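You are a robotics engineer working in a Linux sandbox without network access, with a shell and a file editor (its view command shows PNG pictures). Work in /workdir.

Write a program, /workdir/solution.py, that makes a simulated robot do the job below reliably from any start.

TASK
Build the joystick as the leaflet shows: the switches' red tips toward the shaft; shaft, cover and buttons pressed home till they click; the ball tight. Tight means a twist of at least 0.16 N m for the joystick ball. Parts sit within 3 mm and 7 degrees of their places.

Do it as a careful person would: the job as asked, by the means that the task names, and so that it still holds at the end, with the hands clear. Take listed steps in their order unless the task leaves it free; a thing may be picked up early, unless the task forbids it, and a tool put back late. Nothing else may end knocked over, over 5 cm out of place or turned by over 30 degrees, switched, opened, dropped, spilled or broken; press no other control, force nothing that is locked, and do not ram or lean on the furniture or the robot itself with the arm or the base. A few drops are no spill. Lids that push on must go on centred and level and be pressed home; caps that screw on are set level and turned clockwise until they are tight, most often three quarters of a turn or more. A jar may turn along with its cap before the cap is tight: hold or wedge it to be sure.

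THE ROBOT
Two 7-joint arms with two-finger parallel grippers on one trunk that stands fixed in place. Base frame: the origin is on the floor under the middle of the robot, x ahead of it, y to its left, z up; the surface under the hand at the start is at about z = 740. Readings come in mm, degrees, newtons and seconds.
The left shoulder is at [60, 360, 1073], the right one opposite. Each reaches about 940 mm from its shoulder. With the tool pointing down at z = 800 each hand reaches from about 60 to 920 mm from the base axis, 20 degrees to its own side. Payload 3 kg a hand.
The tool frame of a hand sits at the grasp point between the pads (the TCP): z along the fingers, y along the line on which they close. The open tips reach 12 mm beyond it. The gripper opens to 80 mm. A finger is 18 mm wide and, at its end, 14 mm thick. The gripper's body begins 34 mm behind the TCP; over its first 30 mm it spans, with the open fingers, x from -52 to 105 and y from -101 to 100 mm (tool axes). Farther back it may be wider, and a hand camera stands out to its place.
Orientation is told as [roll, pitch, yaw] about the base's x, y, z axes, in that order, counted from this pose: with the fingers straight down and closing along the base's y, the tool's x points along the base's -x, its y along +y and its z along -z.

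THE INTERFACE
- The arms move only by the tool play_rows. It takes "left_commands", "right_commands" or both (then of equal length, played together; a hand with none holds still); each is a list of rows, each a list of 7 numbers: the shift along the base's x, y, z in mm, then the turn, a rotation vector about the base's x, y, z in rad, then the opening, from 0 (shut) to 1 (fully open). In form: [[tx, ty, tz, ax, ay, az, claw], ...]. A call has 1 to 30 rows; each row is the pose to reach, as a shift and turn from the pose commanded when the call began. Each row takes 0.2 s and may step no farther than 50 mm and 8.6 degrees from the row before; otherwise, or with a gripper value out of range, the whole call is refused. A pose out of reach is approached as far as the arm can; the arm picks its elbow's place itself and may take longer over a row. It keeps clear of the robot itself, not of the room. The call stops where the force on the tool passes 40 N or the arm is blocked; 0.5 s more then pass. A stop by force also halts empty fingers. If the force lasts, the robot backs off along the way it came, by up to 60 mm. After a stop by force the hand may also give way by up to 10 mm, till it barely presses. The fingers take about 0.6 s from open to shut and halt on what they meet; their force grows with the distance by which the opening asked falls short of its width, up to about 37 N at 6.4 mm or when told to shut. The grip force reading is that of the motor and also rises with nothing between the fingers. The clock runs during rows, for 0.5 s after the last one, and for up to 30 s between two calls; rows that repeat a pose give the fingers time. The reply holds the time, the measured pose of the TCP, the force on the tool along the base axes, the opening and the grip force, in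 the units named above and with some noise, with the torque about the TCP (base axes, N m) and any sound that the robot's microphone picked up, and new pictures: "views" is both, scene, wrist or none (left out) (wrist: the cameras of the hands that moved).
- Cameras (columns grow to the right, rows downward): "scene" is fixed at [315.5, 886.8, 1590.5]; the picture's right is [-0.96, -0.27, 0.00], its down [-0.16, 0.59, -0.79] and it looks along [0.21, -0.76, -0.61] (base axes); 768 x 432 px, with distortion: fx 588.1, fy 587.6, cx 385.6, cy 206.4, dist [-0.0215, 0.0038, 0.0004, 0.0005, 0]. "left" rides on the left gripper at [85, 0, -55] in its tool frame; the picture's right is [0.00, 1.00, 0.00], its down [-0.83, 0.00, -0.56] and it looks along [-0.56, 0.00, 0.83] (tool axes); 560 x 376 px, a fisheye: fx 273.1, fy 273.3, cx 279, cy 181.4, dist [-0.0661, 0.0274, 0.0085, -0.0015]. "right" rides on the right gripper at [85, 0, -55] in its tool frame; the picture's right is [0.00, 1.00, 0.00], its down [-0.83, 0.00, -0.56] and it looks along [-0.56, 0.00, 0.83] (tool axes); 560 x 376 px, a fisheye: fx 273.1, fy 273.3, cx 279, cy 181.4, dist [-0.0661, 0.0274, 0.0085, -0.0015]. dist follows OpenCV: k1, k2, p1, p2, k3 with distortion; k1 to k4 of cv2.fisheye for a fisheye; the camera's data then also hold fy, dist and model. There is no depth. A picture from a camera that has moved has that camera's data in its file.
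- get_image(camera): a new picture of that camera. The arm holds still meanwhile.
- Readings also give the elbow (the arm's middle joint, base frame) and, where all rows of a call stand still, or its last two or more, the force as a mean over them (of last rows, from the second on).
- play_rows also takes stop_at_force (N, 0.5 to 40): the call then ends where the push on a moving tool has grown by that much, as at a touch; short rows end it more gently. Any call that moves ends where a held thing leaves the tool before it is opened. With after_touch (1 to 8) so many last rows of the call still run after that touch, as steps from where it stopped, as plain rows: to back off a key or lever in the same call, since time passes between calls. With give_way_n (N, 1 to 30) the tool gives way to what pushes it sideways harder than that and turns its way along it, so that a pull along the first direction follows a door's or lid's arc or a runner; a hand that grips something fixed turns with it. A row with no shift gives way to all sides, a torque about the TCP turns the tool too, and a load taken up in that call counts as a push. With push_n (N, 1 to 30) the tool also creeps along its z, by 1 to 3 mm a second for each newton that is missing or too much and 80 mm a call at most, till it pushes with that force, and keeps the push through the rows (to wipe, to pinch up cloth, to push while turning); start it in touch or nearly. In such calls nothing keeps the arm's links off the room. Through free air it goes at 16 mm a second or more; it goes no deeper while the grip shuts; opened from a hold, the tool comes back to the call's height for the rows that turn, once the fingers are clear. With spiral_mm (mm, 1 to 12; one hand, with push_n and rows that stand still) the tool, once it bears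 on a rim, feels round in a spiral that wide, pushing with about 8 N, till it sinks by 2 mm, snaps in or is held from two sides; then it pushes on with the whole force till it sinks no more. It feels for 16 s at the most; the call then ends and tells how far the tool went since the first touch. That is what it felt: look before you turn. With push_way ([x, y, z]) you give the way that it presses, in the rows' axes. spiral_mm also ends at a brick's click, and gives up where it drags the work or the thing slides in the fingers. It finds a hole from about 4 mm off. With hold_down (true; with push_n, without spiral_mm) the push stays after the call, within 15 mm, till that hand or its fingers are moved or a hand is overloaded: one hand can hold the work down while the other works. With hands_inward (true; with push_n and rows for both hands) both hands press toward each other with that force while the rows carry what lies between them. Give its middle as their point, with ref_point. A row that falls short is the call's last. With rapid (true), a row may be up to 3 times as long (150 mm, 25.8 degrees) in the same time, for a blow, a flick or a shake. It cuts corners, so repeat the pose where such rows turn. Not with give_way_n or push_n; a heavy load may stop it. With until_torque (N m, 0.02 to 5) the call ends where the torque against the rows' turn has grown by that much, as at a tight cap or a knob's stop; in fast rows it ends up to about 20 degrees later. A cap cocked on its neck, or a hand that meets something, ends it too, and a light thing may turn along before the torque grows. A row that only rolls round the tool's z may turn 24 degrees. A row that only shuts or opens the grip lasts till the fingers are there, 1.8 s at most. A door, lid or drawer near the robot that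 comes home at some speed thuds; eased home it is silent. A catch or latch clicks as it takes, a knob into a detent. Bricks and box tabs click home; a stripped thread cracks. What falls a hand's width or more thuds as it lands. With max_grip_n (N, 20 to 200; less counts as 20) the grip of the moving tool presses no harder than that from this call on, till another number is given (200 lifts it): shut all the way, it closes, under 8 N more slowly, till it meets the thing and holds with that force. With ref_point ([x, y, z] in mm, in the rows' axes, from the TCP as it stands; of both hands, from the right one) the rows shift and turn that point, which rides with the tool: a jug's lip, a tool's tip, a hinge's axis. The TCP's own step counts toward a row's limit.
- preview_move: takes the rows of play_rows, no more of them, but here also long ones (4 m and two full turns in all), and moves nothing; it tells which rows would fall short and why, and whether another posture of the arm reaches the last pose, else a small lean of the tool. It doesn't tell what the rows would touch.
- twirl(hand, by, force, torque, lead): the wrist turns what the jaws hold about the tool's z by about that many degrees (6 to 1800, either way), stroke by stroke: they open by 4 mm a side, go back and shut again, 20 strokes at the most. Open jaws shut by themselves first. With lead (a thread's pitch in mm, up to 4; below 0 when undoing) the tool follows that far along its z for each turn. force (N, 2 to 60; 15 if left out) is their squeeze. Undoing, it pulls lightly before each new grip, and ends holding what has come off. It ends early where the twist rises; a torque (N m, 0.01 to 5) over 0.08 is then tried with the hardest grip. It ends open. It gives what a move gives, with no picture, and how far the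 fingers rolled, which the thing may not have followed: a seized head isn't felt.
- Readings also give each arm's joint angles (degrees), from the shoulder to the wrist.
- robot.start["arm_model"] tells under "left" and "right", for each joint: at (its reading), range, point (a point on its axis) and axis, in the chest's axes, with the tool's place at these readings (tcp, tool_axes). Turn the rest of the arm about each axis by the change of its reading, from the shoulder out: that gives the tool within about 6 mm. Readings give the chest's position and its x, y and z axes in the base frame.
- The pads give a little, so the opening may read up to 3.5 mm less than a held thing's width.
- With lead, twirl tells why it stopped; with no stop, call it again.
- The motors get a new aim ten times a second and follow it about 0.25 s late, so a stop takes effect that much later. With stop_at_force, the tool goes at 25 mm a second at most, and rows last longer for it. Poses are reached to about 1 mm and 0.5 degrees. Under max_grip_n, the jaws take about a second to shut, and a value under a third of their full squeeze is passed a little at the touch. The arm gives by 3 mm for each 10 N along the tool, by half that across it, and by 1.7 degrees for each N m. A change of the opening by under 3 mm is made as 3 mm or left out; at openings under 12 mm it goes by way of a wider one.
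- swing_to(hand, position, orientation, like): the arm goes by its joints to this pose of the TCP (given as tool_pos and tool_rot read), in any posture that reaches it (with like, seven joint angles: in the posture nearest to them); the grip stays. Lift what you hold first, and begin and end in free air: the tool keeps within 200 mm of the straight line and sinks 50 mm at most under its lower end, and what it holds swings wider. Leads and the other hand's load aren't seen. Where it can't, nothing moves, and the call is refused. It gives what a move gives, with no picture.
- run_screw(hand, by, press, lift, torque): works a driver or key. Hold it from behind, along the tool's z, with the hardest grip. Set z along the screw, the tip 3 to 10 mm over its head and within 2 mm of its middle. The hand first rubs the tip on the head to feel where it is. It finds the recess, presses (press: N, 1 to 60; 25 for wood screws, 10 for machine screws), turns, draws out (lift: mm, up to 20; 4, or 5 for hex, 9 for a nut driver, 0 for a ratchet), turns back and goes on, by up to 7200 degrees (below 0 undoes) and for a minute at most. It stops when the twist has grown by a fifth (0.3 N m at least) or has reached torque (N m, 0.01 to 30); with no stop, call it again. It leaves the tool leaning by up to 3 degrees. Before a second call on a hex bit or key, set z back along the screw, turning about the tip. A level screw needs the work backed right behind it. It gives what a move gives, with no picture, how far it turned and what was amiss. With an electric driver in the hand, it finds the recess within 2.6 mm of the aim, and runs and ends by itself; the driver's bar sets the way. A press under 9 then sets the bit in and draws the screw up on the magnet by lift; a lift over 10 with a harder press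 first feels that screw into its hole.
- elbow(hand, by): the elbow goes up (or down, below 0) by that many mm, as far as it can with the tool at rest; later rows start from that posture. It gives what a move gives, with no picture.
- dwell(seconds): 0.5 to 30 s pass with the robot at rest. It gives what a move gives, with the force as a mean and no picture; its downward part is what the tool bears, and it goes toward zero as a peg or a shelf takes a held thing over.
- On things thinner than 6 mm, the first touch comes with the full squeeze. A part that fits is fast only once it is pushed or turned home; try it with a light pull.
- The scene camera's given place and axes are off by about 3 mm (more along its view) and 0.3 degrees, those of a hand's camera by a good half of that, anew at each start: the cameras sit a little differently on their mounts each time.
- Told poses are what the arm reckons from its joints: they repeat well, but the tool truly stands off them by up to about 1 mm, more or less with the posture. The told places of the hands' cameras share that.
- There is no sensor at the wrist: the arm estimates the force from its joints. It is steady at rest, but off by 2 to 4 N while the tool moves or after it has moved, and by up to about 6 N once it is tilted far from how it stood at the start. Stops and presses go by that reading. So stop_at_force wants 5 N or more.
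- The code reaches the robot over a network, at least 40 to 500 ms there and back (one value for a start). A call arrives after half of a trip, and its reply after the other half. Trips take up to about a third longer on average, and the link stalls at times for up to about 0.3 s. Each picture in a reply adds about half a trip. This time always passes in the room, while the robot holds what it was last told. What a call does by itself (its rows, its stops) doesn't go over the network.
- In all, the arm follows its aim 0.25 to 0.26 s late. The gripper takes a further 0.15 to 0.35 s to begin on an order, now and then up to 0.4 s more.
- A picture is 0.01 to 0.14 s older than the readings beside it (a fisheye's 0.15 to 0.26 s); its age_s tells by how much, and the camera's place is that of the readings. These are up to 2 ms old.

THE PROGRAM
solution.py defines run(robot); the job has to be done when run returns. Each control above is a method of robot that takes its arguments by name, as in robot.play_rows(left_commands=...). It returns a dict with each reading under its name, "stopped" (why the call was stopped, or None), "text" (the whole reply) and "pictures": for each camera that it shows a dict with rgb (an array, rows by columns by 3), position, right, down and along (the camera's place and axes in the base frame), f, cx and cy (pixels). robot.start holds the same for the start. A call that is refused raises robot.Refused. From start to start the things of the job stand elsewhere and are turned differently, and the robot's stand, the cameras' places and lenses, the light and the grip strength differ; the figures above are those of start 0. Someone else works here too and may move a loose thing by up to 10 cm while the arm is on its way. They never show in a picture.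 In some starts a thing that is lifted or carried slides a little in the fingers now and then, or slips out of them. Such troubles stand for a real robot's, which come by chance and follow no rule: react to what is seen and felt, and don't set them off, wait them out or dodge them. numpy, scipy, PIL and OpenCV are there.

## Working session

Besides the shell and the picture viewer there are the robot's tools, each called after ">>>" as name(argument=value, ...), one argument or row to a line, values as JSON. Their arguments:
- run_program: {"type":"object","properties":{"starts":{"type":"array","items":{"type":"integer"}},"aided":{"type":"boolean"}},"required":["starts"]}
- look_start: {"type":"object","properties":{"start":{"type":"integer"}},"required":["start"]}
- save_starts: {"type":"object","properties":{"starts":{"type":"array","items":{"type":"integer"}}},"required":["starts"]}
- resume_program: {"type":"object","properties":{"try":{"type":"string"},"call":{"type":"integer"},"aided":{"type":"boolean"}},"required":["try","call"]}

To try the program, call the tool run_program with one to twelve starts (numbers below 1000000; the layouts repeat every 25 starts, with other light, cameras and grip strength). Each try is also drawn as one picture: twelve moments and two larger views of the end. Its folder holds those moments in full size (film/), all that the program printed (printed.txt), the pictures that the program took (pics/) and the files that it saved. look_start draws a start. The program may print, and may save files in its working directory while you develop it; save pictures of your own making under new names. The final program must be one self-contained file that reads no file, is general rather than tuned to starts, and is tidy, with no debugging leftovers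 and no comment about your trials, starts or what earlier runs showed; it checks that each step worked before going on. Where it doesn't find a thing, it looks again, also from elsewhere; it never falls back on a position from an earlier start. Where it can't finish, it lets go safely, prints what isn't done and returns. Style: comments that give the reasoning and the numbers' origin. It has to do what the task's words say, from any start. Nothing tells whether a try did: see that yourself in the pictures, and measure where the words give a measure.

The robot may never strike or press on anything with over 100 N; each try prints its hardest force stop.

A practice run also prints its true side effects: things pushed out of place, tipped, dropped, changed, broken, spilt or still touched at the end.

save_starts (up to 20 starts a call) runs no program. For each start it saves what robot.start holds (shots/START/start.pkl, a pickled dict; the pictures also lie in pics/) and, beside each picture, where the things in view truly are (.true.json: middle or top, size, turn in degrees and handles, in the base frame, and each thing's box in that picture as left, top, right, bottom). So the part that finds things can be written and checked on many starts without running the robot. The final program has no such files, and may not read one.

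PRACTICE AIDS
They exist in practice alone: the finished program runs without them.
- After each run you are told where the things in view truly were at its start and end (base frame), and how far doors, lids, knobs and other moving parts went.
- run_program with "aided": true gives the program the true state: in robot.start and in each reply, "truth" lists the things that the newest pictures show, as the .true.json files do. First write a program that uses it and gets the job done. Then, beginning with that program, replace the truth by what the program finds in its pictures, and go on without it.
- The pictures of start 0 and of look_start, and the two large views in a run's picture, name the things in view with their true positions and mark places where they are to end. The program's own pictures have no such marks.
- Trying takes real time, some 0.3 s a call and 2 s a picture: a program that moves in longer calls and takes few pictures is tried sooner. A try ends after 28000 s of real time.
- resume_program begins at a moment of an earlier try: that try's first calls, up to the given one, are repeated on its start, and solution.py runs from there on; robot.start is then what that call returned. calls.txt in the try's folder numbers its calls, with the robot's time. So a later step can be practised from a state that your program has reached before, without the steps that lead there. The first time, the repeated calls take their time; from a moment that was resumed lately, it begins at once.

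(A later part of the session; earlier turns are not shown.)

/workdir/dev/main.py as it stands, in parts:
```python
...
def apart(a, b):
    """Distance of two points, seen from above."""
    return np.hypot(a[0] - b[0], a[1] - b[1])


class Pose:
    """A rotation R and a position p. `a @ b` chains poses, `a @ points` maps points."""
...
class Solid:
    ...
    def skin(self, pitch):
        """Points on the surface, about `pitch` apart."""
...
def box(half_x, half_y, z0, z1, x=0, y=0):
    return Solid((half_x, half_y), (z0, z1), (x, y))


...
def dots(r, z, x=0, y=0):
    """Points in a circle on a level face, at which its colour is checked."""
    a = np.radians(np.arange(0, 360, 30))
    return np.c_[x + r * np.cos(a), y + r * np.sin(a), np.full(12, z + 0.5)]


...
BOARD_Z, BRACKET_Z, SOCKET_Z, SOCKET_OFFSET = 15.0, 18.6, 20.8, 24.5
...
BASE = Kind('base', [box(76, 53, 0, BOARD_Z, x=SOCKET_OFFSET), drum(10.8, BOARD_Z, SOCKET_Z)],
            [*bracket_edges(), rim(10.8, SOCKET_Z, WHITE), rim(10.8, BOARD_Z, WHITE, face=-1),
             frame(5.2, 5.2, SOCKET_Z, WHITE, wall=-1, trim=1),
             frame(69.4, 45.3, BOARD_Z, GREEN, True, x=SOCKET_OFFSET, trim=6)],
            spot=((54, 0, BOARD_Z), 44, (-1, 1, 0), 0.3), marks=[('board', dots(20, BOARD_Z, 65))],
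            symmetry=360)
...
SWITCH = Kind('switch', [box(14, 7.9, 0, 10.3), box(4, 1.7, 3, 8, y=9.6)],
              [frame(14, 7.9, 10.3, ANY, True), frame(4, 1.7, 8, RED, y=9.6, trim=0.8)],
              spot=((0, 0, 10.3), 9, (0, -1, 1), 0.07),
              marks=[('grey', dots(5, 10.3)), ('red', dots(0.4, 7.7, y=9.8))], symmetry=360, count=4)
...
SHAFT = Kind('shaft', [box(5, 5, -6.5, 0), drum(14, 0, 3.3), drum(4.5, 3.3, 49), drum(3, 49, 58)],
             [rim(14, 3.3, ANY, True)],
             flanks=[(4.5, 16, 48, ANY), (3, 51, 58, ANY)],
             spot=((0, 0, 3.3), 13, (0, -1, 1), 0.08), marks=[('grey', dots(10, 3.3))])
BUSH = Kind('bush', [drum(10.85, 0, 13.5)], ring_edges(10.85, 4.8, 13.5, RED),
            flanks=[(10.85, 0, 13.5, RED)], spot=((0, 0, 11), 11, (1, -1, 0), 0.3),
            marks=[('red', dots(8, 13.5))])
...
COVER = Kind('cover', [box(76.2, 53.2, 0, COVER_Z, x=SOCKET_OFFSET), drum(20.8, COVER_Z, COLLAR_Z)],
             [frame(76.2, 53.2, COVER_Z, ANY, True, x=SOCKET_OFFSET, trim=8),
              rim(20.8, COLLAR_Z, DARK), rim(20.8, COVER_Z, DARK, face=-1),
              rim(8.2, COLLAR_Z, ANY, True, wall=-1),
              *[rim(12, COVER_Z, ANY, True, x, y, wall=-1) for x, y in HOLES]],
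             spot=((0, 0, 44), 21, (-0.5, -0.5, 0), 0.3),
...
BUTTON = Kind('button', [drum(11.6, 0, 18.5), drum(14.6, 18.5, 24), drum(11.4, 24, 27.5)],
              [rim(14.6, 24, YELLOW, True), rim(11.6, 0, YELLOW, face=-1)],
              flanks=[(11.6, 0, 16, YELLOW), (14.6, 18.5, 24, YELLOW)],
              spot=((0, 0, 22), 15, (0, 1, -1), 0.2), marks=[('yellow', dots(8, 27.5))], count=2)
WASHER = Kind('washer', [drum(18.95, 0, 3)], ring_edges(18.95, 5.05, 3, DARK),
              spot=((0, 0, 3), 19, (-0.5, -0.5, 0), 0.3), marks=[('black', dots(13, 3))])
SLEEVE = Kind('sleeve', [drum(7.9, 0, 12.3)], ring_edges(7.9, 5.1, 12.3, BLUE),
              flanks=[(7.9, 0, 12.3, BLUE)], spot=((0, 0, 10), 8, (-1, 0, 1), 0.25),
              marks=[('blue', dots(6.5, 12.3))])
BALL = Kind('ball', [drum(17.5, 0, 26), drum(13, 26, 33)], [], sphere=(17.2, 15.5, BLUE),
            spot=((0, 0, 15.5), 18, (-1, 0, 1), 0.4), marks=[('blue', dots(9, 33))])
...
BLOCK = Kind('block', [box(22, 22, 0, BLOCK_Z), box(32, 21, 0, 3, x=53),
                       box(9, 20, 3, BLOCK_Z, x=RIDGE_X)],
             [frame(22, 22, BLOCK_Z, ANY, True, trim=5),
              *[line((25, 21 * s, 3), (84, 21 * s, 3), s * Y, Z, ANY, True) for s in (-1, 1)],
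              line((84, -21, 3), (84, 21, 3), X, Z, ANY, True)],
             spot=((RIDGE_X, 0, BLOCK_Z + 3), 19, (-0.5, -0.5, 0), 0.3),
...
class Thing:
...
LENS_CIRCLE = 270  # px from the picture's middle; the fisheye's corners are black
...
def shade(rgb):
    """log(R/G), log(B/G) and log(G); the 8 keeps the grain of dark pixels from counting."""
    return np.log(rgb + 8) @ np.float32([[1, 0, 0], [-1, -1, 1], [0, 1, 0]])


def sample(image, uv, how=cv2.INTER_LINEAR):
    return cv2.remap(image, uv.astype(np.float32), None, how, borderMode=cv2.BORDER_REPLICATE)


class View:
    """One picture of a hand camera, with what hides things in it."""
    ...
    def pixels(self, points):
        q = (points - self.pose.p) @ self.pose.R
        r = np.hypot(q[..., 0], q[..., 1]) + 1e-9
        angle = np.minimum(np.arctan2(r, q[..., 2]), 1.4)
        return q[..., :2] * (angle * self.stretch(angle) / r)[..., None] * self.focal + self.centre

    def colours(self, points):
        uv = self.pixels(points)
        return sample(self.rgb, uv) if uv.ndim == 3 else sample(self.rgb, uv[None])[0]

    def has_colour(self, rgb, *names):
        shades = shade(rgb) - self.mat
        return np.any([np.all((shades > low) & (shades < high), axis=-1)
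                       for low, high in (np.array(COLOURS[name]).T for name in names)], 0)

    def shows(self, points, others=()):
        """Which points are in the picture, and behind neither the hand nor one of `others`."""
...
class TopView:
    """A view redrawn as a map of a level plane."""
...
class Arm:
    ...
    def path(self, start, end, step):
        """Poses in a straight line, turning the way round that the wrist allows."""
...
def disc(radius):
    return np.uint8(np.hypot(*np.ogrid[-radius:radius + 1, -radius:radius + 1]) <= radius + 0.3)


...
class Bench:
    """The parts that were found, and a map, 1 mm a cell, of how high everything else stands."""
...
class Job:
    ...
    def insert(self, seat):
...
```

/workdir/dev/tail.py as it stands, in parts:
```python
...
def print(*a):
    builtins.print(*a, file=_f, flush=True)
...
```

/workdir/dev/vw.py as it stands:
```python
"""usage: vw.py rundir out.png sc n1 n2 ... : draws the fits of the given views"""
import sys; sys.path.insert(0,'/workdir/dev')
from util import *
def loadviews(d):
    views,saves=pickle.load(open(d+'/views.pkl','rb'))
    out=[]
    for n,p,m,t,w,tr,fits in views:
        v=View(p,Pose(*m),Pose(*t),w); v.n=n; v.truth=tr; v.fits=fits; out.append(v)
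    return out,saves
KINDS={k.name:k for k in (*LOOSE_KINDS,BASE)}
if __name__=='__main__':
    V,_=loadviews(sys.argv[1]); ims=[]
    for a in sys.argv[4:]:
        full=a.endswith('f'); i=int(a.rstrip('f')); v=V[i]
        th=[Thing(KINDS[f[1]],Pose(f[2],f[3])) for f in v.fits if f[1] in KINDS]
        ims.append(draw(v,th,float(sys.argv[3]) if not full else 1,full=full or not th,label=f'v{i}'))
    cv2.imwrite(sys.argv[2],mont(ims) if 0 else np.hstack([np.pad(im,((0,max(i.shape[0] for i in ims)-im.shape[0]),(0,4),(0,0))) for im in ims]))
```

```bash
cd /workdir && free -m | head -2 && cat > dev/g1.py <<'EOF'
import sys; sys.path.insert(0,'/workdir/dev')
from vw import *
import glob,os
def mk(raw):
    n,p,m,t,w,tr,fits=raw
    v=View(p,Pose(*m),Pose(*t),w); v.truth=tr; return v
def extract():
    os.makedirs('gal',exist_ok=True); i=0
    for d in sorted(glob.glob('runs/027_*')):
        try: V,S=pickle.load(open(d+'/views.pkl','rb'))
        except Exception as e: continue
        for k,s in (S or {}).items():
            if isinstance(k,tuple):
                a,b,c=s['i']; s['survey']=V[a:b]; s['close']=V[b:c]; s['dir']=d
                pickle.dump(s,open(f'gal/{i:02d}.pkl','wb')); i+=1
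def case(i): return pickle.load(open(f'gal/{i:02d}.pkl','rb'))
def benchof(s):
    things=[Thing(KINDS[n],Pose(R,p),seated=sd) for n,R,p,sd in s['things']]
    b=Bench(things[0]); b.things=things; b.table=s['table']; b.corner=s['corner']
    b.clutter=np.kron(s['clutter'].astype(np.float32),np.ones((2,2),np.float32)); b.mat=np.kron(s['mat'],np.ones((2,2),bool)); return b
NG=len(glob.glob('gal/*.pkl'))
if __name__=='__main__':
    extract(); ims=[]
    for i in range(len(glob.glob('gal/*.pkl'))):
        s=case(i); c=np.array(s['truth'][0]); 
        print(i,s['dir'][-2:],s['kind'],s['truth'],len(s['close']))
        if s['truth'][1]==0: continue
        row=[]
        for v in map(mk,s['close'][:4:2]):
            u=v.pixels(c).astype(int); R=60
            im=np.pad(v.rgb,((R,R),(R,R),(0,0)))[max(u[1],0):max(u[1],0)+2*R,max(u[0],0):max(u[0],0)+2*R,::-1].astype(np.uint8)
            im=cv2.resize(im,(180,180),interpolation=cv2.INTER_CUBIC); row.append(im)
        if len(row)<2: continue
        im=np.hstack(row); cv2.putText(im,f"{i} {s['kind']} t{s['truth'][1]} z{c[2]:.0f}",(2,12),0,0.45,(255,255,255)); ims.append(im)
    while len(ims)%4: ims.append(ims[0]*0)
    cv2.imwrite('/tmp/g1.png',np.vstack([np.hstack(ims[i:i+4]) for i in range(0,len(ims),4)]))
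EOF
python dev/g1.py
```

```text
               total        used        free      shared  buff/cache   available
Mem:            3984         254        3828          13          51        3730
0 27 button ((678.0, -138.0, 798.0), 0, -93.0) 4
1 27 button ((573.0, -157.0, 754.0), 81, 91.0) 4
2 27 washer ((640.0, -148.0, 785.0), 180, 133.0) 4
3 27 sleeve ((660.0, -152.0, 792.0), 18, -2.0) 4
4 27 ball ((549.0, -163.0, 756.0), 120, 2.0) 4
5 28 switch ((806.0, -288.0, 745.0), 0, -104.0) 4
6 28 switch ((673.0, -142.0, 745.0), 0, -47.0) 4
7 28 shaft ((741.0, -328.0, 787.0), 0, -29.0) 4
8 29 switch ((608.0, -179.0, 745.0), 0, -20.0) 4
9 29 switch ((712.0, -231.0, 762.0), 22, -162.0) 4
10 29 switch ((611.0, -243.0, 745.0), 0, -135.0) 4
11 29 shaft ((681.0, -368.0, 749.0), 102, 131.0) 4
12 30 switch ((528.0, -180.0, 745.0), 0, 52.0) 4
13 30 switch ((630.0, -263.0, 760.0), 0, -81.0) 4
14 30 shaft ((689.0, -276.0, 757.0), 118, 172.0) 4
15 31 switch ((534.0, -150.0, 745.0), 180, 71.0) 4
16 31 switch ((721.0, -210.0, 745.0), 180, 51.0) 4
17 31 switch ((655.0, -286.0, 760.0), 0, -81.0) 4
18 31 shaft ((553.0, -334.0, 749.0), 102, 12.0) 4
19 36 bush ((746.0, -113.0, 747.0), 0, 92.0) 4
20 36 cover ((711.0, -136.0, 776.0), 15, -25.0) 4
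21 37 bush ((569.0, -230.0, 750.0), 90, 155.0) 4
22 37 cover ((648.0, -73.0, 790.0), 27, -35.0) 4
23 41 bush ((747.0, -215.0, 747.0), 0, 166.0) 4
24 41 cover ((702.0, -118.0, 776.0), 10, -99.0) 4
25 43 switch ((572.0, -171.0, 745.0), 180, -6.0) 4
26 43 switch ((676.0, -165.0, 760.0), 0, 165.0) 4
27 43 switch ((610.0, -92.0, 745.0), 0, -129.0) 4
28 43 shaft ((798.0, -112.0, 749.0), 102, 140.0) 4
29 44 switch ((768.0, -130.0, 763.0), 166, 51.0) 4
30 44 switch ((744.0, -184.0, 760.0), 0, 157.0) 4
31 44 switch ((652.0, -15.0, 745.0), 0, 12.0) 4
32 44 shaft ((724.0, -171.0, 764.0), 102, -44.0) 4
33 46 button ((819.0, -231.0, 754.0), 0, -159.0) 4
34 46 washer ((695.0, -183.0, 785.0), 0, -14.0) 4
35 46 sleeve ((712.0, -148.0, 790.0), 0, -91.0) 4
36 46 ball ((725.0, -107.0, 800.0), 0, -29.0) 4
```

View /tmp/g1.png

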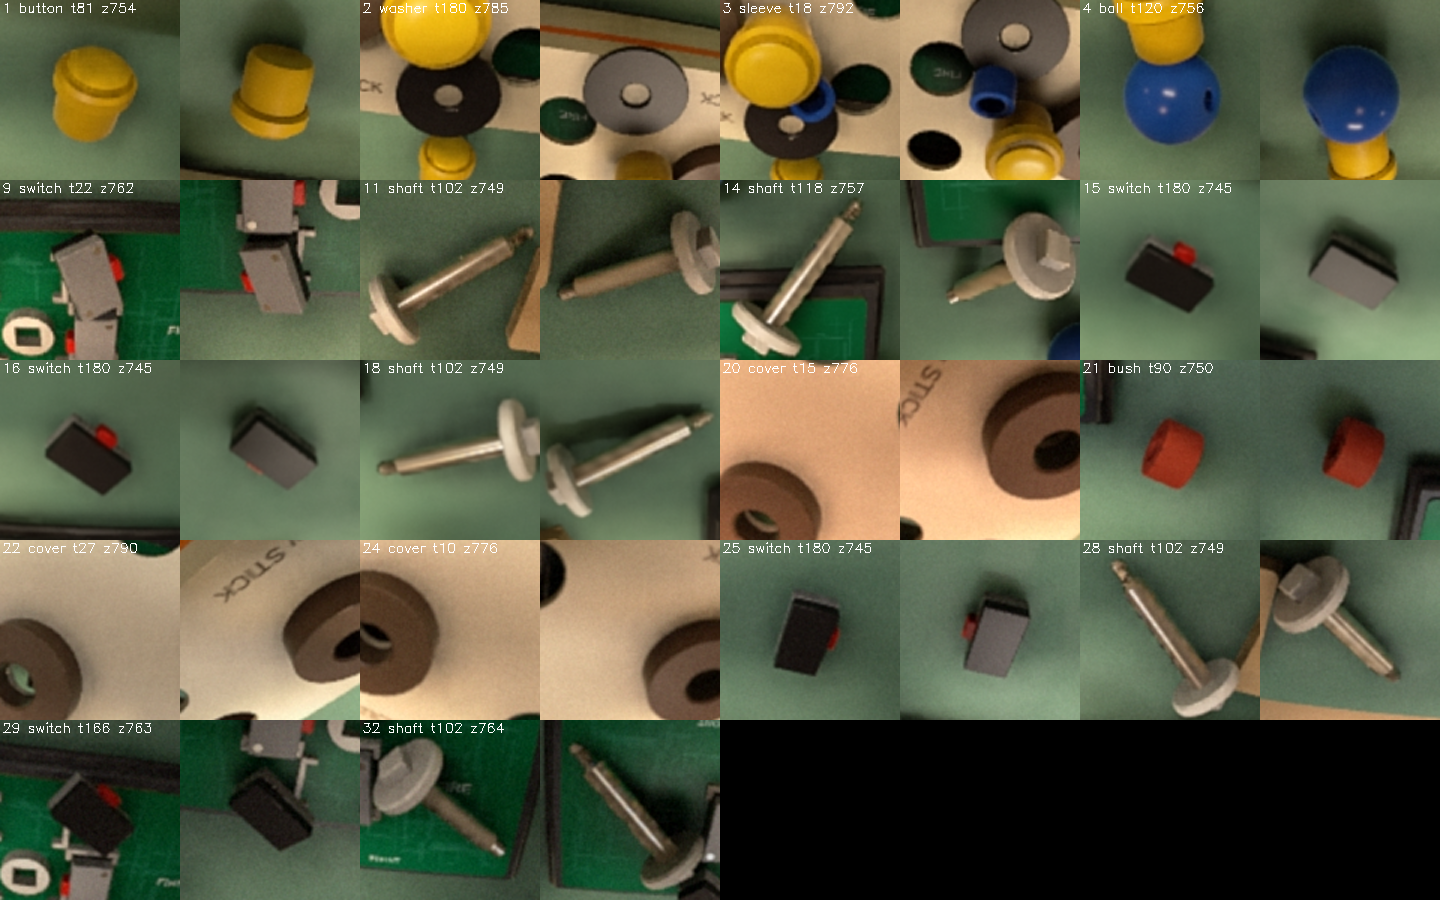

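```bash
cd /workdir && cat > dev/g2.py <<'EOF'
import sys,time; sys.path.insert(0,'/workdir/dev')
from g1 import *
def merit_map(top, radius, mix, seen):
    cells = radius / top.CELL
    n=int(1.5 * cells + 1)
    r = np.hypot(*np.ogrid[-n:n + 1, -n:n + 1])
    tone, w = np.log(top.rgb + 8) @ np.float32(mix), seen.astype(np.float32)
    means, known = [], top.seen
    for patch in (r < 0.9 * cells, (r > 1.15 * cells) & (r < 1.5 * cells + 1)):
        patch = np.float32(patch / patch.sum())
        share = cv2.filter2D(w, -1, patch, borderType=cv2.BORDER_CONSTANT)
        means.append(cv2.filter2D(tone * w, -1, patch, borderType=cv2.BORDER_CONSTANT) / (share + 1e-6))
        known = known & (share > 0.4)
    return (means[0] - means[1]) * known, known
def cover_mask(view, things):
    mask=np.zeros(view.rgb.shape[:2],np.uint8)
    for pose,solid in things:
        uv=view.pixels(pose@solid.skin(6))
        cv2.fillConvexPoly(mask,cv2.convexHull(np.int32(uv.round())),1)
    return cv2.dilate(mask,disc(1))
def vote(views,bench,kind,centre,span,zs):
    _,radius,mix,least=kind.spot
    xs,ys=(np.arange(c-span,c+span,2.) for c in centre[:2])
    solids=[(t.pose,s) for t in bench.things for s in t.kind.solids[t.kind in (BASE,COVER):] if t.kind is not BLOCK]
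    masks=[cover_mask(v,solids) for v in views]
    vol=[]
    for z in zs:
        tot=cnt=0
        for v,m in zip(views,masks):
            top=TopView(v,z,xs,ys)
            a,k=merit_map(top,radius,mix,top.seen&(sample(m,v.pixels(top.points),cv2.INTER_NEAREST)==0))
            tot=tot+np.clip(a/least,-1,3); cnt=cnt+k
        vol.append(tot/(cnt+1))
    vol=np.array(vol)
    pk=(vol>0.4)&(vol==ndimage.maximum_filter(vol,(2*len(zs),int(radius)|1,int(radius)|1)))
    idx=np.argwhere(pk); P=np.c_[xs[idx[:,1]],ys[idx[:,2]],zs[idx[:,0]]]; m=vol[pk]
    o=np.argsort(-m); return P[o],m[o]
def truthpose(s):
    return np.array(s['truth'][0])
if __name__=='__main__':
  for i in (map(int,sys.argv[1:]) if len(sys.argv)>1 else range(NG)):
    s=case(i); b=benchof(s); kind=KINDS[s['kind']]; c=truthpose(s)
    acc=[t for t in b.things if t.kind is kind and not t.seated and apart(t.middle,c)<15]
    b.things=[t for t in b.things if t not in acc]
    t0=time.time()
    P,m=vote([mk(r) for r in s['survey']],b,kind,s['at'],200,b.table+np.arange(3,80,5.))
    d=np.linalg.norm(P-c,axis=1); 
    print(i,s['kind'],s['truth'][1],'acc',[round(t.score,2) for t in acc],'n',len(P),[(round(float(a),1),int(e),int(apart(p,s['at']))) for a,e,p in zip(m,d,P)][:7], (P[d.argmin()]-c).round() if len(P) else None,'%.1fs'%(time.time()-t0),flush=True)
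EOF
python dev/g2.py 2>&1 | cut -c1-200
```

```text
0 button 0 acc [] n 18 [(2.5, 3, 29), (2.5, 6, 30), (2.5, 7, 29), (2.5, 10, 30), (2.2, 243, 214), (2.2, 244, 215), (2.2, 238, 210)] [4. 1. 1.] 1.9s
1 button 81 acc [] n 242 [(2.5, 117, 46), (2.5, 121, 53), (2.5, 120, 48), (2.5, 122, 51), (2.5, 119, 50), (2.5, 118, 50), (2.4, 13, 76)] [-1. -1. -0.] 2.0s
2 washer 180 acc [] n 29 [(2.6, 22, 34), (2.2, 67, 48), (1.5, 57, 7), (1.5, 59, 6), (1.5, 60, 7), (1.5, 54, 4), (1.5, 58, 5)] [ 16. -16.  -1.] 2.0s
3 sleeve 18 acc [] n 71 [(2.6, 3, 31), (2.6, 3, 34), (2.6, 4, 28), (2.6, 3, 33), (2.6, 3, 30), (2.6, 2, 32), (2.6, 2, 30)] [-1. -0.  2.] 2.0s
4 ball 120 acc [1.0] n 49 [(2.4, 3, 131), (2.4, 4, 130), (2.4, 5, 130), (2.4, 3, 130), (2.4, 2, 129), (2.4, 2, 129), (2.4, 4, 128)] [-1. -0. -2.] 2.0s
5 switch 0 acc [1.0] n 249 [(2.0, 232, 193), (2.0, 212, 250), (2.0, 200, 238), (2.0, 199, 236), (2.0, 200, 237), (2.0, 201, 238), (2.0, 204, 242)] [-2. -4.  3.] 2.0s
6 switch 0 acc [1.0] n 82 [(2.5, 239, 259), (2.5, 240, 260), (2.5, 241, 260), (2.5, 242, 261), (2.5, 221, 244), (1.8, 4, 38), (1.8, 104, 62)] [ 2. -3.  3.] 1.9s
7 shaft 0 acc [] n 44 [(2.6, 24, 40), (2.6, 24, 38), (2.6, 24, 40), (1.4, 62, 48), (1.3, 236, 194), (1.2, 102, 59), (1.1, 120, 80)] [ -0.   0. -24.] 1.9s
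8 switch 0 acc [1.0] n 102 [(1.9, 55, 38), (1.8, 90, 74), (1.6, 67, 50), (1.6, 7, 10), (1.5, 101, 84), (1.4, 108, 91), (1.4, 33, 18)] [ 5. -5.  4.] 1.7s
9 switch 22 acc [] n 201 [(2.5, 9, 43), (2.2, 169, 200), (2.2, 178, 212), (2.2, 176, 211), (2.2, 172, 203), (2.2, 171, 202), (2.2, 171, 201)] [-6. -4.  6.] 1.8s
10 switch 0 acc [1.0] n 95 [(2.5, 98, 77), (2.3, 265, 234), (1.9, 232, 203), (1.9, 75, 45), (1.8, 103, 75), (1.8, 250, 220), (1.7, 63, 38)] [-5. -4.  8.] 1.8s
11 shaft 102 acc [] n 62 [(2.4, 141, 71), (2.0, 220, 194), (2.0, 219, 194), (2.0, 221, 194), (2.0, 220, 191), (2.0, 219, 190), (2.0, 221, 191)] [-18. -13.  -6.] 2.0s
12 switch 0 acc [1.0] n 78 [(1.9, 84, 6), (1.7, 305, 219), (1.6, 234, 198), (1.6, 295, 219), (1.6, 119, 36), (1.6, 83, 37), (1.5, 307, 227)] [-1. -5.  4.] 1.9s
13 switch 0 acc [] n 144 [(2.6, 9, 27), (2.6, 5, 28), (2.6, 10, 29), (2.6, 7, 18), (2.6, 239, 263), (2.6, 242, 265), (2.6, 241, 264)] [ 1. -4.  4.] 1.9s
14 shaft 118 acc [] n 241 [(2.6, 61, 42), (2.6, 63, 44), (2.6, 61, 44), (2.6, 63, 46), (2.6, 61, 44), (2.6, 61, 46), (2.6, 63, 44)] [-15.  16.  12.] 2.0s
15 switch 180 acc [1.0] n 69 [(2.1, 88, 25), (2.1, 121, 58), (1.8, 107, 53), (1.8, 97, 48), (1.6, 135, 75), (1.5, 187, 198), (1.3, 54, 13)] [-2. -2.  3.] 1.8s
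16 switch 180 acc [] n 222 [(2.1, 113, 47), (2.0, 78, 15), (2.0, 210, 257), (2.0, 212, 258), (2.0, 215, 261), (2.0, 213, 260), (2.0, 211, 259)] [-2. -3.  3.] 2.0s
17 switch 0 acc [] n 73 [(2.6, 6, 32), (2.1, 97, 67), (2.1, 106, 69), (2.0, 198, 227), (1.8, 77, 38), (1.6, 62, 33), (1.6, 108, 70)] [-2.  6.  3.] 2.0s
18 shaft 102 acc [] n 38 [(2.5, 112, 29), (1.4, 270, 203), (1.3, 157, 111), (1.2, 177, 113), (1.2, 265, 189), (1.2, 123, 76), (1.1, 129, 103)] [  7. -21.  14.] 2.0s
19 bush 0 acc [1.0] n 25 [(2.4, 3, 38), (1.3, 199, 161), (1.2, 118, 81), (1.2, 173, 135), (1.2, 142, 103), (1.2, 130, 91), (1.1, 138, 104)] [-0.  2. -4.] 2.1s
20 cover 15 acc [] n 17 [(2.3, 32, 26), (1.7, 87, 59), (1.4, 74, 86), (1.1, 50, 96), (1.0, 156, 164), (0.9, 171, 159), (0.8, 290, 254)] [-22.  16.  17.] 2.0s
21 bush 90 acc [] n 37 [(2.5, 1, 59), (1.3, 51, 18), (1.2, 85, 34), (1.2, 110, 48), (1.2, 102, 42), (1.1, 136, 89), (1.1, 122, 70)] [-0.  0. -2.] 2.0s
22 cover 27 acc [] n 19 [(2.2, 30, 26), (2.1, 77, 58), (1.8, 84, 80), (1.7, 206, 221), (1.6, 73, 60), (1.5, 178, 197), (1.0, 129, 121)] [-17.  22.  13.] 2.0s
23 bush 0 acc [1.0] n 23 [(2.6, 2, 26), (1.4, 87, 54), (1.3, 132, 108), (1.2, 120, 93), (1.2, 124, 95), (1.1, 86, 69), (1.1, 94, 54)] [-3. -1.  1.] 2.0s
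24 cover 10 acc [] n 16 [(2.4, 30, 50), (1.5, 66, 45), (1.3, 261, 237), (1.2, 108, 96), (1.2, 96, 74), (1.1, 93, 72), (1.1, 95, 89)] [ 1. 28. 12.] 2.0s
25 switch 180 acc [1.0] n 72 [(1.9, 122, 40), (1.8, 150, 67), (1.5, 107, 43), (1.5, 102, 20), (1.5, 137, 60), (1.4, 87, 21), (1.4, 57, 53)] [-2.  2.  4.] 2.0s
26 switch 0 acc [] n 67 [(2.6, 10, 48), (2.6, 9, 42), (1.9, 212, 222), (1.9, 78, 34), (1.7, 80, 36), (1.5, 45, 16), (1.5, 49, 22)] [-6.  6.  4.] 2.0s
27 switch 0 acc [1.0] n 71 [(2.6, 105, 89), (1.9, 53, 36), (1.8, 88, 72), (1.6, 59, 42), (1.5, 95, 78), (1.5, 29, 20), (1.4, 28, 14)] [1. 5. 9.] 1.9s
28 shaft 102 acc [] n 154 [(2.6, 133, 61), (2.6, 133, 60), (2.6, 132, 60), (2.2, 164, 213), (2.2, 166, 216), (2.2, 150, 205), (2.2, 151, 206)] [-15. -15.  10.] 2.1s
29 switch 166 acc [] n 81 [(2.4, 6, 24), (2.0, 69, 43), (2.0, 185, 194), (2.0, 184, 192), (1.9, 46, 24), (1.8, 58, 39), (1.5, 102, 76)] [-6. -3.  0.] 2.0s
30 switch 0 acc [] n 79 [(2.6, 7, 42), (2.4, 51, 24), (2.0, 99, 54), (1.9, 94, 48), (1.8, 68, 29), (1.6, 231, 257), (1.5, 187, 200)] [-6.  4.  3.] 2.1s
31 switch 0 acc [1.0] n 82 [(2.6, 186, 169), (2.3, 163, 147), (2.0, 96, 79), (1.8, 121, 106), (1.8, 124, 107), (1.5, 70, 53), (1.4, 151, 135)] [ 5. -1.  3.] 1.9s
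32 shaft 102 acc [] n 42 [(2.3, 23, 38), (2.1, 60, 31), (1.4, 41, 91), (1.3, 243, 204), (1.3, 86, 45), (1.2, 52, 36), (1.1, 50, 89)] [-3. -2. -1.] 2.1s
33 button 0 acc [1.0] n 93 [(2.6, 11, 166), (2.6, 10, 165), (2.6, 10, 164), (2.6, 12, 169), (2.6, 10, 166), (2.6, 11, 168), (2.6, 10, 165)] [-0. -0. -0.] 2.0s
34 washer 0 acc [] n 16 [(2.4, 5, 35), (2.1, 42, 41), (1.5, 66, 15), (1.1, 54, 65), (0.9, 86, 77), (0.8, 94, 75), (0.8, 234, 260)] [ 4.  4. -1.] 2.0s
35 sleeve 0 acc [] n 37 [(2.1, 4, 34), (1.1, 225, 256), (1.0, 239, 270), (0.9, 233, 264), (0.7, 52, 14), (0.7, 60, 64), (0.7, 173, 192)] [ 1. -2.  4.] 2.0s
36 ball 0 acc [] n 6 [(2.3, 4, 28), (0.6, 237, 256), (0.5, 47, 42), (0.4, 83, 81), (0.4, 89, 44), (0.4, 211, 219)] [ 1. -1.  4.] 2.1s
```

```bash
cd /workdir && cat > dev/g2.py <<'EOF'
import sys,time; sys.path.insert(0,'/workdir/dev')
from g1 import *
RIM=[box(76,4,0,BOARD_Z+1,SOCKET_OFFSET,s*49.5) for s in (-1,1)]+[box(4,53,0,BOARD_Z+1,SOCKET_OFFSET+s*72.5) for s in (-1,1)]
HUES={SWITCH:('grey','black','red'),SHAFT:('grey','cream'),BUSH:('red',),BUTTON:('yellow',),SLEEVE:('blue',),BALL:('blue',),WASHER:('black',),COVER:('black',)}
def vote(views,bench,kind,centre,span,height,cell):
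    radius=kind.spot[1]
    grid=np.stack(np.meshgrid(*[np.arange(c-span,c+span,cell) for c in centre[:2]],bench.table+np.arange(2,height,cell),indexing='ij'),-1)
    solids=[(t.pose,s) for t in bench.things for s in t.kind.solids[t.seated and t.kind in (BASE,COVER):]]+[(bench.base.pose,s) for s in RIM]*(not any(t.kind is COVER and t.seated for t in bench.things))
    tot=cnt=0
    for v in views:
        mask=np.uint8(v.has_colour(v.rgb,*HUES[kind]))
        for pose,solid in solids+[(v.tool,s) for s in v.hand[:6]]:
            uv=v.pixels(pose@solid.skin(8)); hull=cv2.convexHull(np.int32(uv.round()))
            cv2.fillConvexPoly(mask,hull,0); cv2.polylines(mask,[hull],True,0,3)
        px=v.focal[0]/np.linalg.norm(v.pose.p-(*centre[:2],bench.table))
        mask=cv2.morphologyEx(mask,cv2.MORPH_OPEN,disc(int(round(2*px))))
        yy,xx=np.ogrid[:mask.shape[0],:mask.shape[1]]
        lens=np.float32(np.hypot(xx-v.centre[0],yy-v.centre[1])<LENS_CIRCLE)
        blur=cv2.GaussianBlur(mask*lens,(0,0),0.7*radius*px)
        uv=v.pixels(grid).reshape(len(grid),-1,2).astype(np.float32)
        tot=tot+cv2.remap(blur,uv,None,cv2.INTER_LINEAR); cnt=cnt+cv2.remap(lens,uv,None,cv2.INTER_LINEAR)
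    vol=(tot/(cnt+0.5)).reshape(grid.shape[:3])
    n=int(2*radius/cell)|1
    pk=(vol>0.12)&(vol==ndimage.maximum_filter(vol,(n,n,2*vol.shape[2])))
    P=grid[pk]; m=vol[pk]; ok=bench.clutter[bench.cells(P)]<40; P,m=P[ok],m[ok]
    o=np.argsort(-m); return P[o],m[o]
def prep(i):
    s=case(i); b=benchof(s); kind=KINDS[s['kind']]; c=np.array(s['truth'][0])
    acc=[t for t in b.things if t.kind is kind and not t.seated and apart(t.middle,c)<15]
    b.things=[t for t in b.things if t not in acc]
    return s,b,kind,c
if __name__=='__main__':
  for i in (map(int,sys.argv[1:]) if len(sys.argv)>1 else range(NG)):
    s,b,kind,c=prep(i)
    t0=time.time()
    P,m=vote([mk(r) for r in s['survey']],b,kind,s['at'],200,80,4)
    d=np.linalg.norm(P-c,axis=1); 
    t1=time.time()-t0
    Q,_=vote([mk(r) for r in s['close']],b,kind,P[d.argmin()],20,80,1.5) if len(P) else ([],0)
    print(i,s['kind'],s['truth'][1],'n',len(P),[(round(float(a),2),int(e),int(apart(p,s['at']))) for a,e,p in zip(m,d,P)][:5], (P[d.argmin()]-c).round() if len(P) else None,(Q[0]-c).round(1) if len(Q) else None,'%.1fs'%t1,flush=True)
EOF
python dev/g2.py 2>&1 | cut -c1-200
```

```text
0 button 0 n 2 [(0.38, 5, 25), (0.19, 246, 218)] [ 2. -5.  1.] [-0.2 -1.2  7.9] 0.2s
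1 button 81 n 4 [(0.66, 1, 68), (0.36, 115, 44), (0.24, 197, 244), (0.13, 154, 203)] [-1. -1.  1.] [-1.1  0.4  0.9] 0.2s
2 washer 180 n 10 [(0.51, 3, 37), (0.36, 223, 256), (0.25, 170, 201), (0.2, 292, 274), (0.19, 249, 221)] [-2.  2. -2.] [-2.6 -1.6 -0.1] 0.2s
3 sleeve 18 n 2 [(0.55, 2, 34), (0.24, 219, 220)] [-1. -2. -1.] [-1.4 -3.   1.9] 0.2s
4 ball 120 n 1 [(0.59, 4, 131)] [-3. -0.  3.] [-0.5 -0.8  3.4] 0.2s
5 switch 0 n 7 [(0.81, 208, 210), (0.74, 2, 42), (0.7, 246, 240), (0.59, 190, 218), (0.44, 220, 252)] [-0.  2.  1.] [-0.9  0.5  2.8] 0.3s
6 switch 0 n 17 [(0.88, 295, 268), (0.76, 215, 197), (0.76, 13, 41), (0.75, 270, 248), (0.72, 189, 193)] [-2. -1. 13.] [-2.8  0.3  4.3] 0.3s
7 shaft 0 n 14 [(0.68, 240, 221), (0.67, 232, 210), (0.6, 272, 250), (0.6, 218, 207), (0.57, 190, 200)] [  2.   0. -29.] [ -0.4   1.4 -27.2] 0.2s
8 switch 0 n 28 [(0.87, 218, 221), (0.85, 215, 218), (0.79, 196, 191), (0.78, 269, 271), (0.78, 248, 243)] [-1. -3.  6.] [-1.9 -1.6  3.5] 0.3s
9 switch 22 n 10 [(0.72, 268, 253), (0.68, 233, 227), (0.55, 180, 196), (0.5, 209, 245), (0.5, 175, 197)] [-6.  0.  0.] [-3.8 -0.2 -1.5] 0.3s
10 switch 0 n 28 [(0.97, 251, 269), (0.9, 189, 208), (0.89, 256, 277), (0.85, 248, 266), (0.83, 229, 246)] [-1. -2.  6.] [-1.7 -0.9  3.5] 0.3s
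11 shaft 102 n 13 [(0.66, 325, 266), (0.64, 251, 214), (0.62, 26, 56), (0.59, 187, 203), (0.36, 224, 225)] [-8. 23. 10.] [-7.  22.9 10. ] 0.2s
12 switch 0 n 16 [(0.78, 319, 251), (0.77, 196, 241), (0.75, 6, 84), (0.72, 245, 282), (0.69, 172, 223)] [-1. -3.  6.] [-0.2 -0.2  3.8] 0.3s
13 switch 0 n 14 [(0.79, 187, 208), (0.69, 4, 21), (0.66, 180, 188), (0.65, 254, 251), (0.62, 231, 225)] [-3.  2.  3.] [-0.9  0.2  2.3] 0.3s
14 shaft 118 n 16 [(0.78, 143, 220), (0.66, 133, 172), (0.49, 63, 44), (0.47, 85, 131), (0.35, 161, 223)] [-1. 14. 10.] [-13.7  16.6  18.8] 0.2s
15 switch 180 n 19 [(0.95, 224, 248), (0.87, 196, 218), (0.84, 195, 240), (0.83, 208, 258), (0.82, 219, 271)] [ 2. -2.  9.] [0.3 0.2 1.5] 0.3s
16 switch 180 n 11 [(0.75, 163, 221), (0.73, 162, 202), (0.62, 182, 225), (0.62, 7, 61), (0.62, 190, 223)] [-4. -3.  5.] [1.  1.1 1.5] 0.2s
17 switch 0 n 11 [(0.62, 202, 207), (0.62, 177, 202), (0.61, 98, 94), (0.53, 265, 258), (0.5, 243, 274)] [-2.  4. -2.] [-2.3  3.  -3. ] 0.3s
18 shaft 102 n 15 [(0.69, 19, 88), (0.64, 314, 229), (0.63, 355, 274), (0.59, 272, 196), (0.51, 298, 245)] [  5. -19.   5.] [  5.7 -20.6   6.5] 0.2s
19 bush 0 n 1 [(0.42, 4, 37)] [-2.  2.  3.] [0.4 1.1 2.9] 0.2s
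20 cover 15 n 7 [(0.42, 317, 282), (0.36, 280, 239), (0.26, 300, 258), (0.25, 276, 231), (0.18, 249, 200)] [-22.  16.  18.] [-22.5  21.    8.4] 0.2s
21 bush 90 n 10 [(0.56, 5, 59), (0.43, 310, 277), (0.31, 213, 257), (0.28, 275, 248), (0.22, 222, 206)] [-2.  2.  4.] [-1.3  0.5  1.1] 0.2s
22 cover 27 n 9 [(0.21, 300, 282), (0.21, 285, 266), (0.2, 253, 233), (0.18, 271, 280), (0.17, 236, 215)] [-15.  32.   8.] [-9.8 25.3 12.1] 0.2s
23 bush 0 n 1 [(0.42, 4, 32)] [ 3. -1.  3.] [1.3 0.3 1.1] 0.2s
24 cover 10 n 3 [(0.39, 33, 52), (0.21, 283, 258), (0.16, 236, 234)] [ 3. 30. 14.] [ 2.5 30.7 12.6] 0.2s
25 switch 180 n 19 [(0.99, 209, 280), (0.92, 148, 225), (0.9, 139, 197), (0.76, 259, 255), (0.76, 180, 203)] [-0.  0.  2.] [0.6 1.5 4.3] 0.3s
26 switch 0 n 11 [(0.71, 5, 44), (0.53, 268, 230), (0.48, 246, 216), (0.45, 206, 196), (0.43, 198, 180)] [-2.  4.  3.] [0.7 1.5 4.3] 0.3s
27 switch 0 n 18 [(0.99, 226, 235), (0.97, 229, 238), (0.94, 279, 277), (0.88, 198, 200), (0.87, 211, 216)] [-1.  1.  6.] [-1.1  0.3  4.3] 0.3s
28 shaft 102 n 10 [(0.66, 223, 277), (0.65, 166, 212), (0.57, 216, 248), (0.55, 125, 196), (0.5, 132, 60)] [-13. -11.   6.] [-16.7 -11.6   7.8] 0.3s
29 switch 166 n 11 [(0.76, 194, 200), (0.62, 236, 255), (0.6, 190, 214), (0.56, 168, 189), (0.54, 178, 200)] [-8. -3. -1.] [-5.4 -0.8 -2.8] 0.3s
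30 switch 0 n 13 [(0.69, 231, 208), (0.58, 219, 240), (0.52, 196, 196), (0.51, 192, 197), (0.51, 191, 207)] [-2.  2.  2.] [-0.7  1.7 -1.3] 0.3s
31 switch 0 n 23 [(0.92, 283, 271), (0.83, 272, 258), (0.82, 256, 240), (0.82, 239, 223), (0.81, 5, 14)] [-1. -3.  5.] [ 0.4 -1.7  3.2] 0.3s
32 shaft 102 n 12 [(0.77, 235, 200), (0.62, 240, 255), (0.6, 216, 196), (0.34, 22, 39), (0.22, 324, 268)] [17. 14.  6.] [16.3 15.1  3.7] 0.3s
33 button 0 n 3 [(0.49, 5, 167), (0.16, 172, 34), (0.15, 135, 37)] [ 2. -0.  5.] [ 1.3 -1.   3.9] 0.2s
34 washer 0 n 7 [(0.46, 3, 40), (0.23, 249, 277), (0.21, 206, 225), (0.17, 282, 258), (0.16, 237, 220)] [ 2. -2. -2.] [ 1.6 -1.1 -0.1] 0.2s
35 sleeve 0 n 2 [(0.47, 1, 34), (0.22, 248, 280)] [ 1. -2.  1.] [ 0.3 -2.  -0.6] 0.2s
36 ball 0 n 1 [(0.59, 3, 28)] [ 1. -3. -1.] [ 2.2 -0.6  1.4] 0.2s
```

```bash
cd /workdir && cat > dev/g3.py <<'EOF'
import sys,time; sys.path.insert(0,'/workdir/dev')
from g2 import *
np.set_printoptions(linewidth=200,precision=2,suppress=True)
for i in range(NG):
    s,b,kind,c=prep(i)
    if kind is not SWITCH: continue
    print(i,s['truth'][1],c[2])
    for key in ('survey','close'):
        out=[]
        for v in map(mk,s[key]):
            P=dots(3,c[2]+4.6,c[0],c[1])
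            if v.shows(P).all(): out.append(np.median(shade(v.colours(P))-v.mat,0)[2])
        print('   ',key,np.array(out))
EOF
python dev/g3.py
```

```text
5 0 745.0
    survey [ 0.22 -0.02  0.28  0.28  0.18 -0.08]
    close [ 0.1   0.11  0.06 -0.08]
6 0 745.0
    survey [-0.05  0.34  0.28  0.27  0.3   0.46]
    close [-0.39 -0.13  0.23 -0.23]
8 0 745.0
    survey [0.19 0.09 0.3  0.23 0.23]
    close [-0.2  -0.06  0.26 -0.17]
9 22 762.0
    survey [ 0.15 -0.06  0.18  0.21  0.17  0.21  0.04]
    close [ 0.08  0.08  0.02 -0.09]
10 0 745.0
    survey [ 0.26 -0.06  0.29  0.22]
    close [-0.01  0.13  0.31  0.08]
12 0 745.0
    survey [0.25 0.19 0.3  0.27]
    close [-0.24 -0.08  0.26 -0.14]
13 0 760.0
    survey [ 0.25 -0.15  0.24  0.24  0.31  0.2   0.15]
    close [-0.03  0.11  0.15 -0.08]
15 180 745.0
    survey [-1.04 -0.58 -0.5  -0.78]
    close [-1.55 -1.41 -0.11 -1.36]
16 180 745.0
    survey [-0.75 -0.36 -0.55 -0.31 -1.13]
    close [-1.24 -0.97 -0.46 -1.25]
17 0 760.0
    survey [0.27 0.24 0.26 0.08 0.13]
    close [0.15 0.14 0.19 0.07]
25 180 745.0
    survey [-1.02 -1.26 -0.44 -0.47]
    close [-1.58 -1.3  -0.24 -1.24]
26 0 760.0
    survey [ 0.21 -0.11  0.28  0.26  0.31  0.23  0.17]
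    close [-0.03  0.12  0.28 -0.02]
27 0 745.0
    survey [0.17 0.07 0.29 0.27 0.28]
    close [-0.23 -0.13  0.26 -0.1 ]
29 166 763.0
    survey [-1.42 -0.81 -0.36 -0.41 -0.98 -1.45]
    close [-1.43 -1.   -1.11 -1.39]
30 0 760.0
    survey [ 0.18 -0.14  0.23  0.25  0.29  0.12 -0.06]
    close [ 0.05  0.19  0.24 -0.04]
31 0 745.0
    survey [-0.09  0.37  0.33  0.31  0.32]
    close [-0.27 -0.04  0.25 -0.  ]
```

```bash
cd /workdir && cat > dev/g4.py <<'EOF'
import sys,time; sys.path.insert(0,'/workdir/dev')
from g1 import *
np.set_printoptions(linewidth=200,precision=2,suppress=True)
for d in sorted(glob.glob('runs/023_*')+glob.glob('runs/026_*')):
    V,S=pickle.load(open(d+'/views.pkl','rb'))
    if not S: continue
    s=S[min(k for k in S)]
    vs=[mk(r) for r in V[5:12]]; out=[];lo=[]
    for n,R,p,sd in s['things']:
        if n=='switch':
            P=dots(3,p[2]+10.3,p[0],p[1])
            g=[np.median(shade(v.colours(P))-v.mat,0)[2] for v in vs if v.shows(P).all()]
            out.append(np.mean(g)); lo.append(np.min(g))
    print(d[5:],np.array(out),np.array(lo))
EOF
python dev/g4.py
```

```text
023_start11 [ 0.1  -0.05  0.13  0.27] [-0.11 -0.24 -0.05  0.06]
023_start12 [0.04 0.15 0.19 0.03] [-0.15 -0.23 -0.12 -0.24]
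023_start16 [0.05 0.1  0.22 0.24] [-0.18 -0.01  0.08  0.03]
023_start17 [0.23 0.18 0.01 0.33] [-0.05  0.08 -0.11  0.3 ]
023_start18 [0.16 0.2  0.26 0.03] [-0.14  0.1   0.14 -0.22]
023_start19 [0.05 0.3  0.18 0.1 ] [-0.13  0.21 -0.06 -0.06]
023_start2 [-0.09  0.15  0.28  0.23] [-0.25 -0.23  0.08  0.05]
023_start21 [0.2  0.08 0.25 0.31] [-0.07 -0.14  0.15  0.25]
023_start22 [0.31 0.28 0.09 0.07] [ 0.27  0.15 -0.1  -0.06]
023_start4 [0.1  0.19 0.26 0.3 ] [-0.12 -0.09  0.22  0.18]
023_start6 [0.11 0.16 0.1  0.36] [-0.11 -0.13 -0.06  0.3 ]
023_start8 [-0.03  0.22  0.11  0.04] [-0.13  0.06 -0.09 -0.09]
026_start0 [0.06 0.08 0.3  0.21] [-0.17 -0.07  0.13  0.08]
026_start10 [-0.02  0.1   0.2   0.18] [-0.35 -0.22  0.06 -0.05]
026_start13 [0.19 0.24 0.13 0.09] [-0.03  0.09 -0.02 -0.03]
026_start14 [ 0.31  0.25  0.09 -0.03] [ 0.22  0.12 -0.09 -0.11]
026_start15 [ 0.23  0.23 -0.13  0.16] [-0.07  0.11 -0.25 -0.22]
026_start23 [ 0.24  0.2   0.12 -0.11] [ 0.15 -0.04 -0.08 -0.3 ]
026_start24 [0.26 0.24 0.05 0.12] [-0.07  0.08 -0.14 -0.01]
026_start3 [0.06 0.33 0.15 0.15] [-0.2   0.3  -0.09 -0.06]
026_start5 [0.17 0.19 0.25 0.05] [-0.08  0.04  0.11 -0.23]
026_start7 [ 0.11  0.1   0.16 -0.03] [ 0.01 -0.05 -0.02 -0.2 ]
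```

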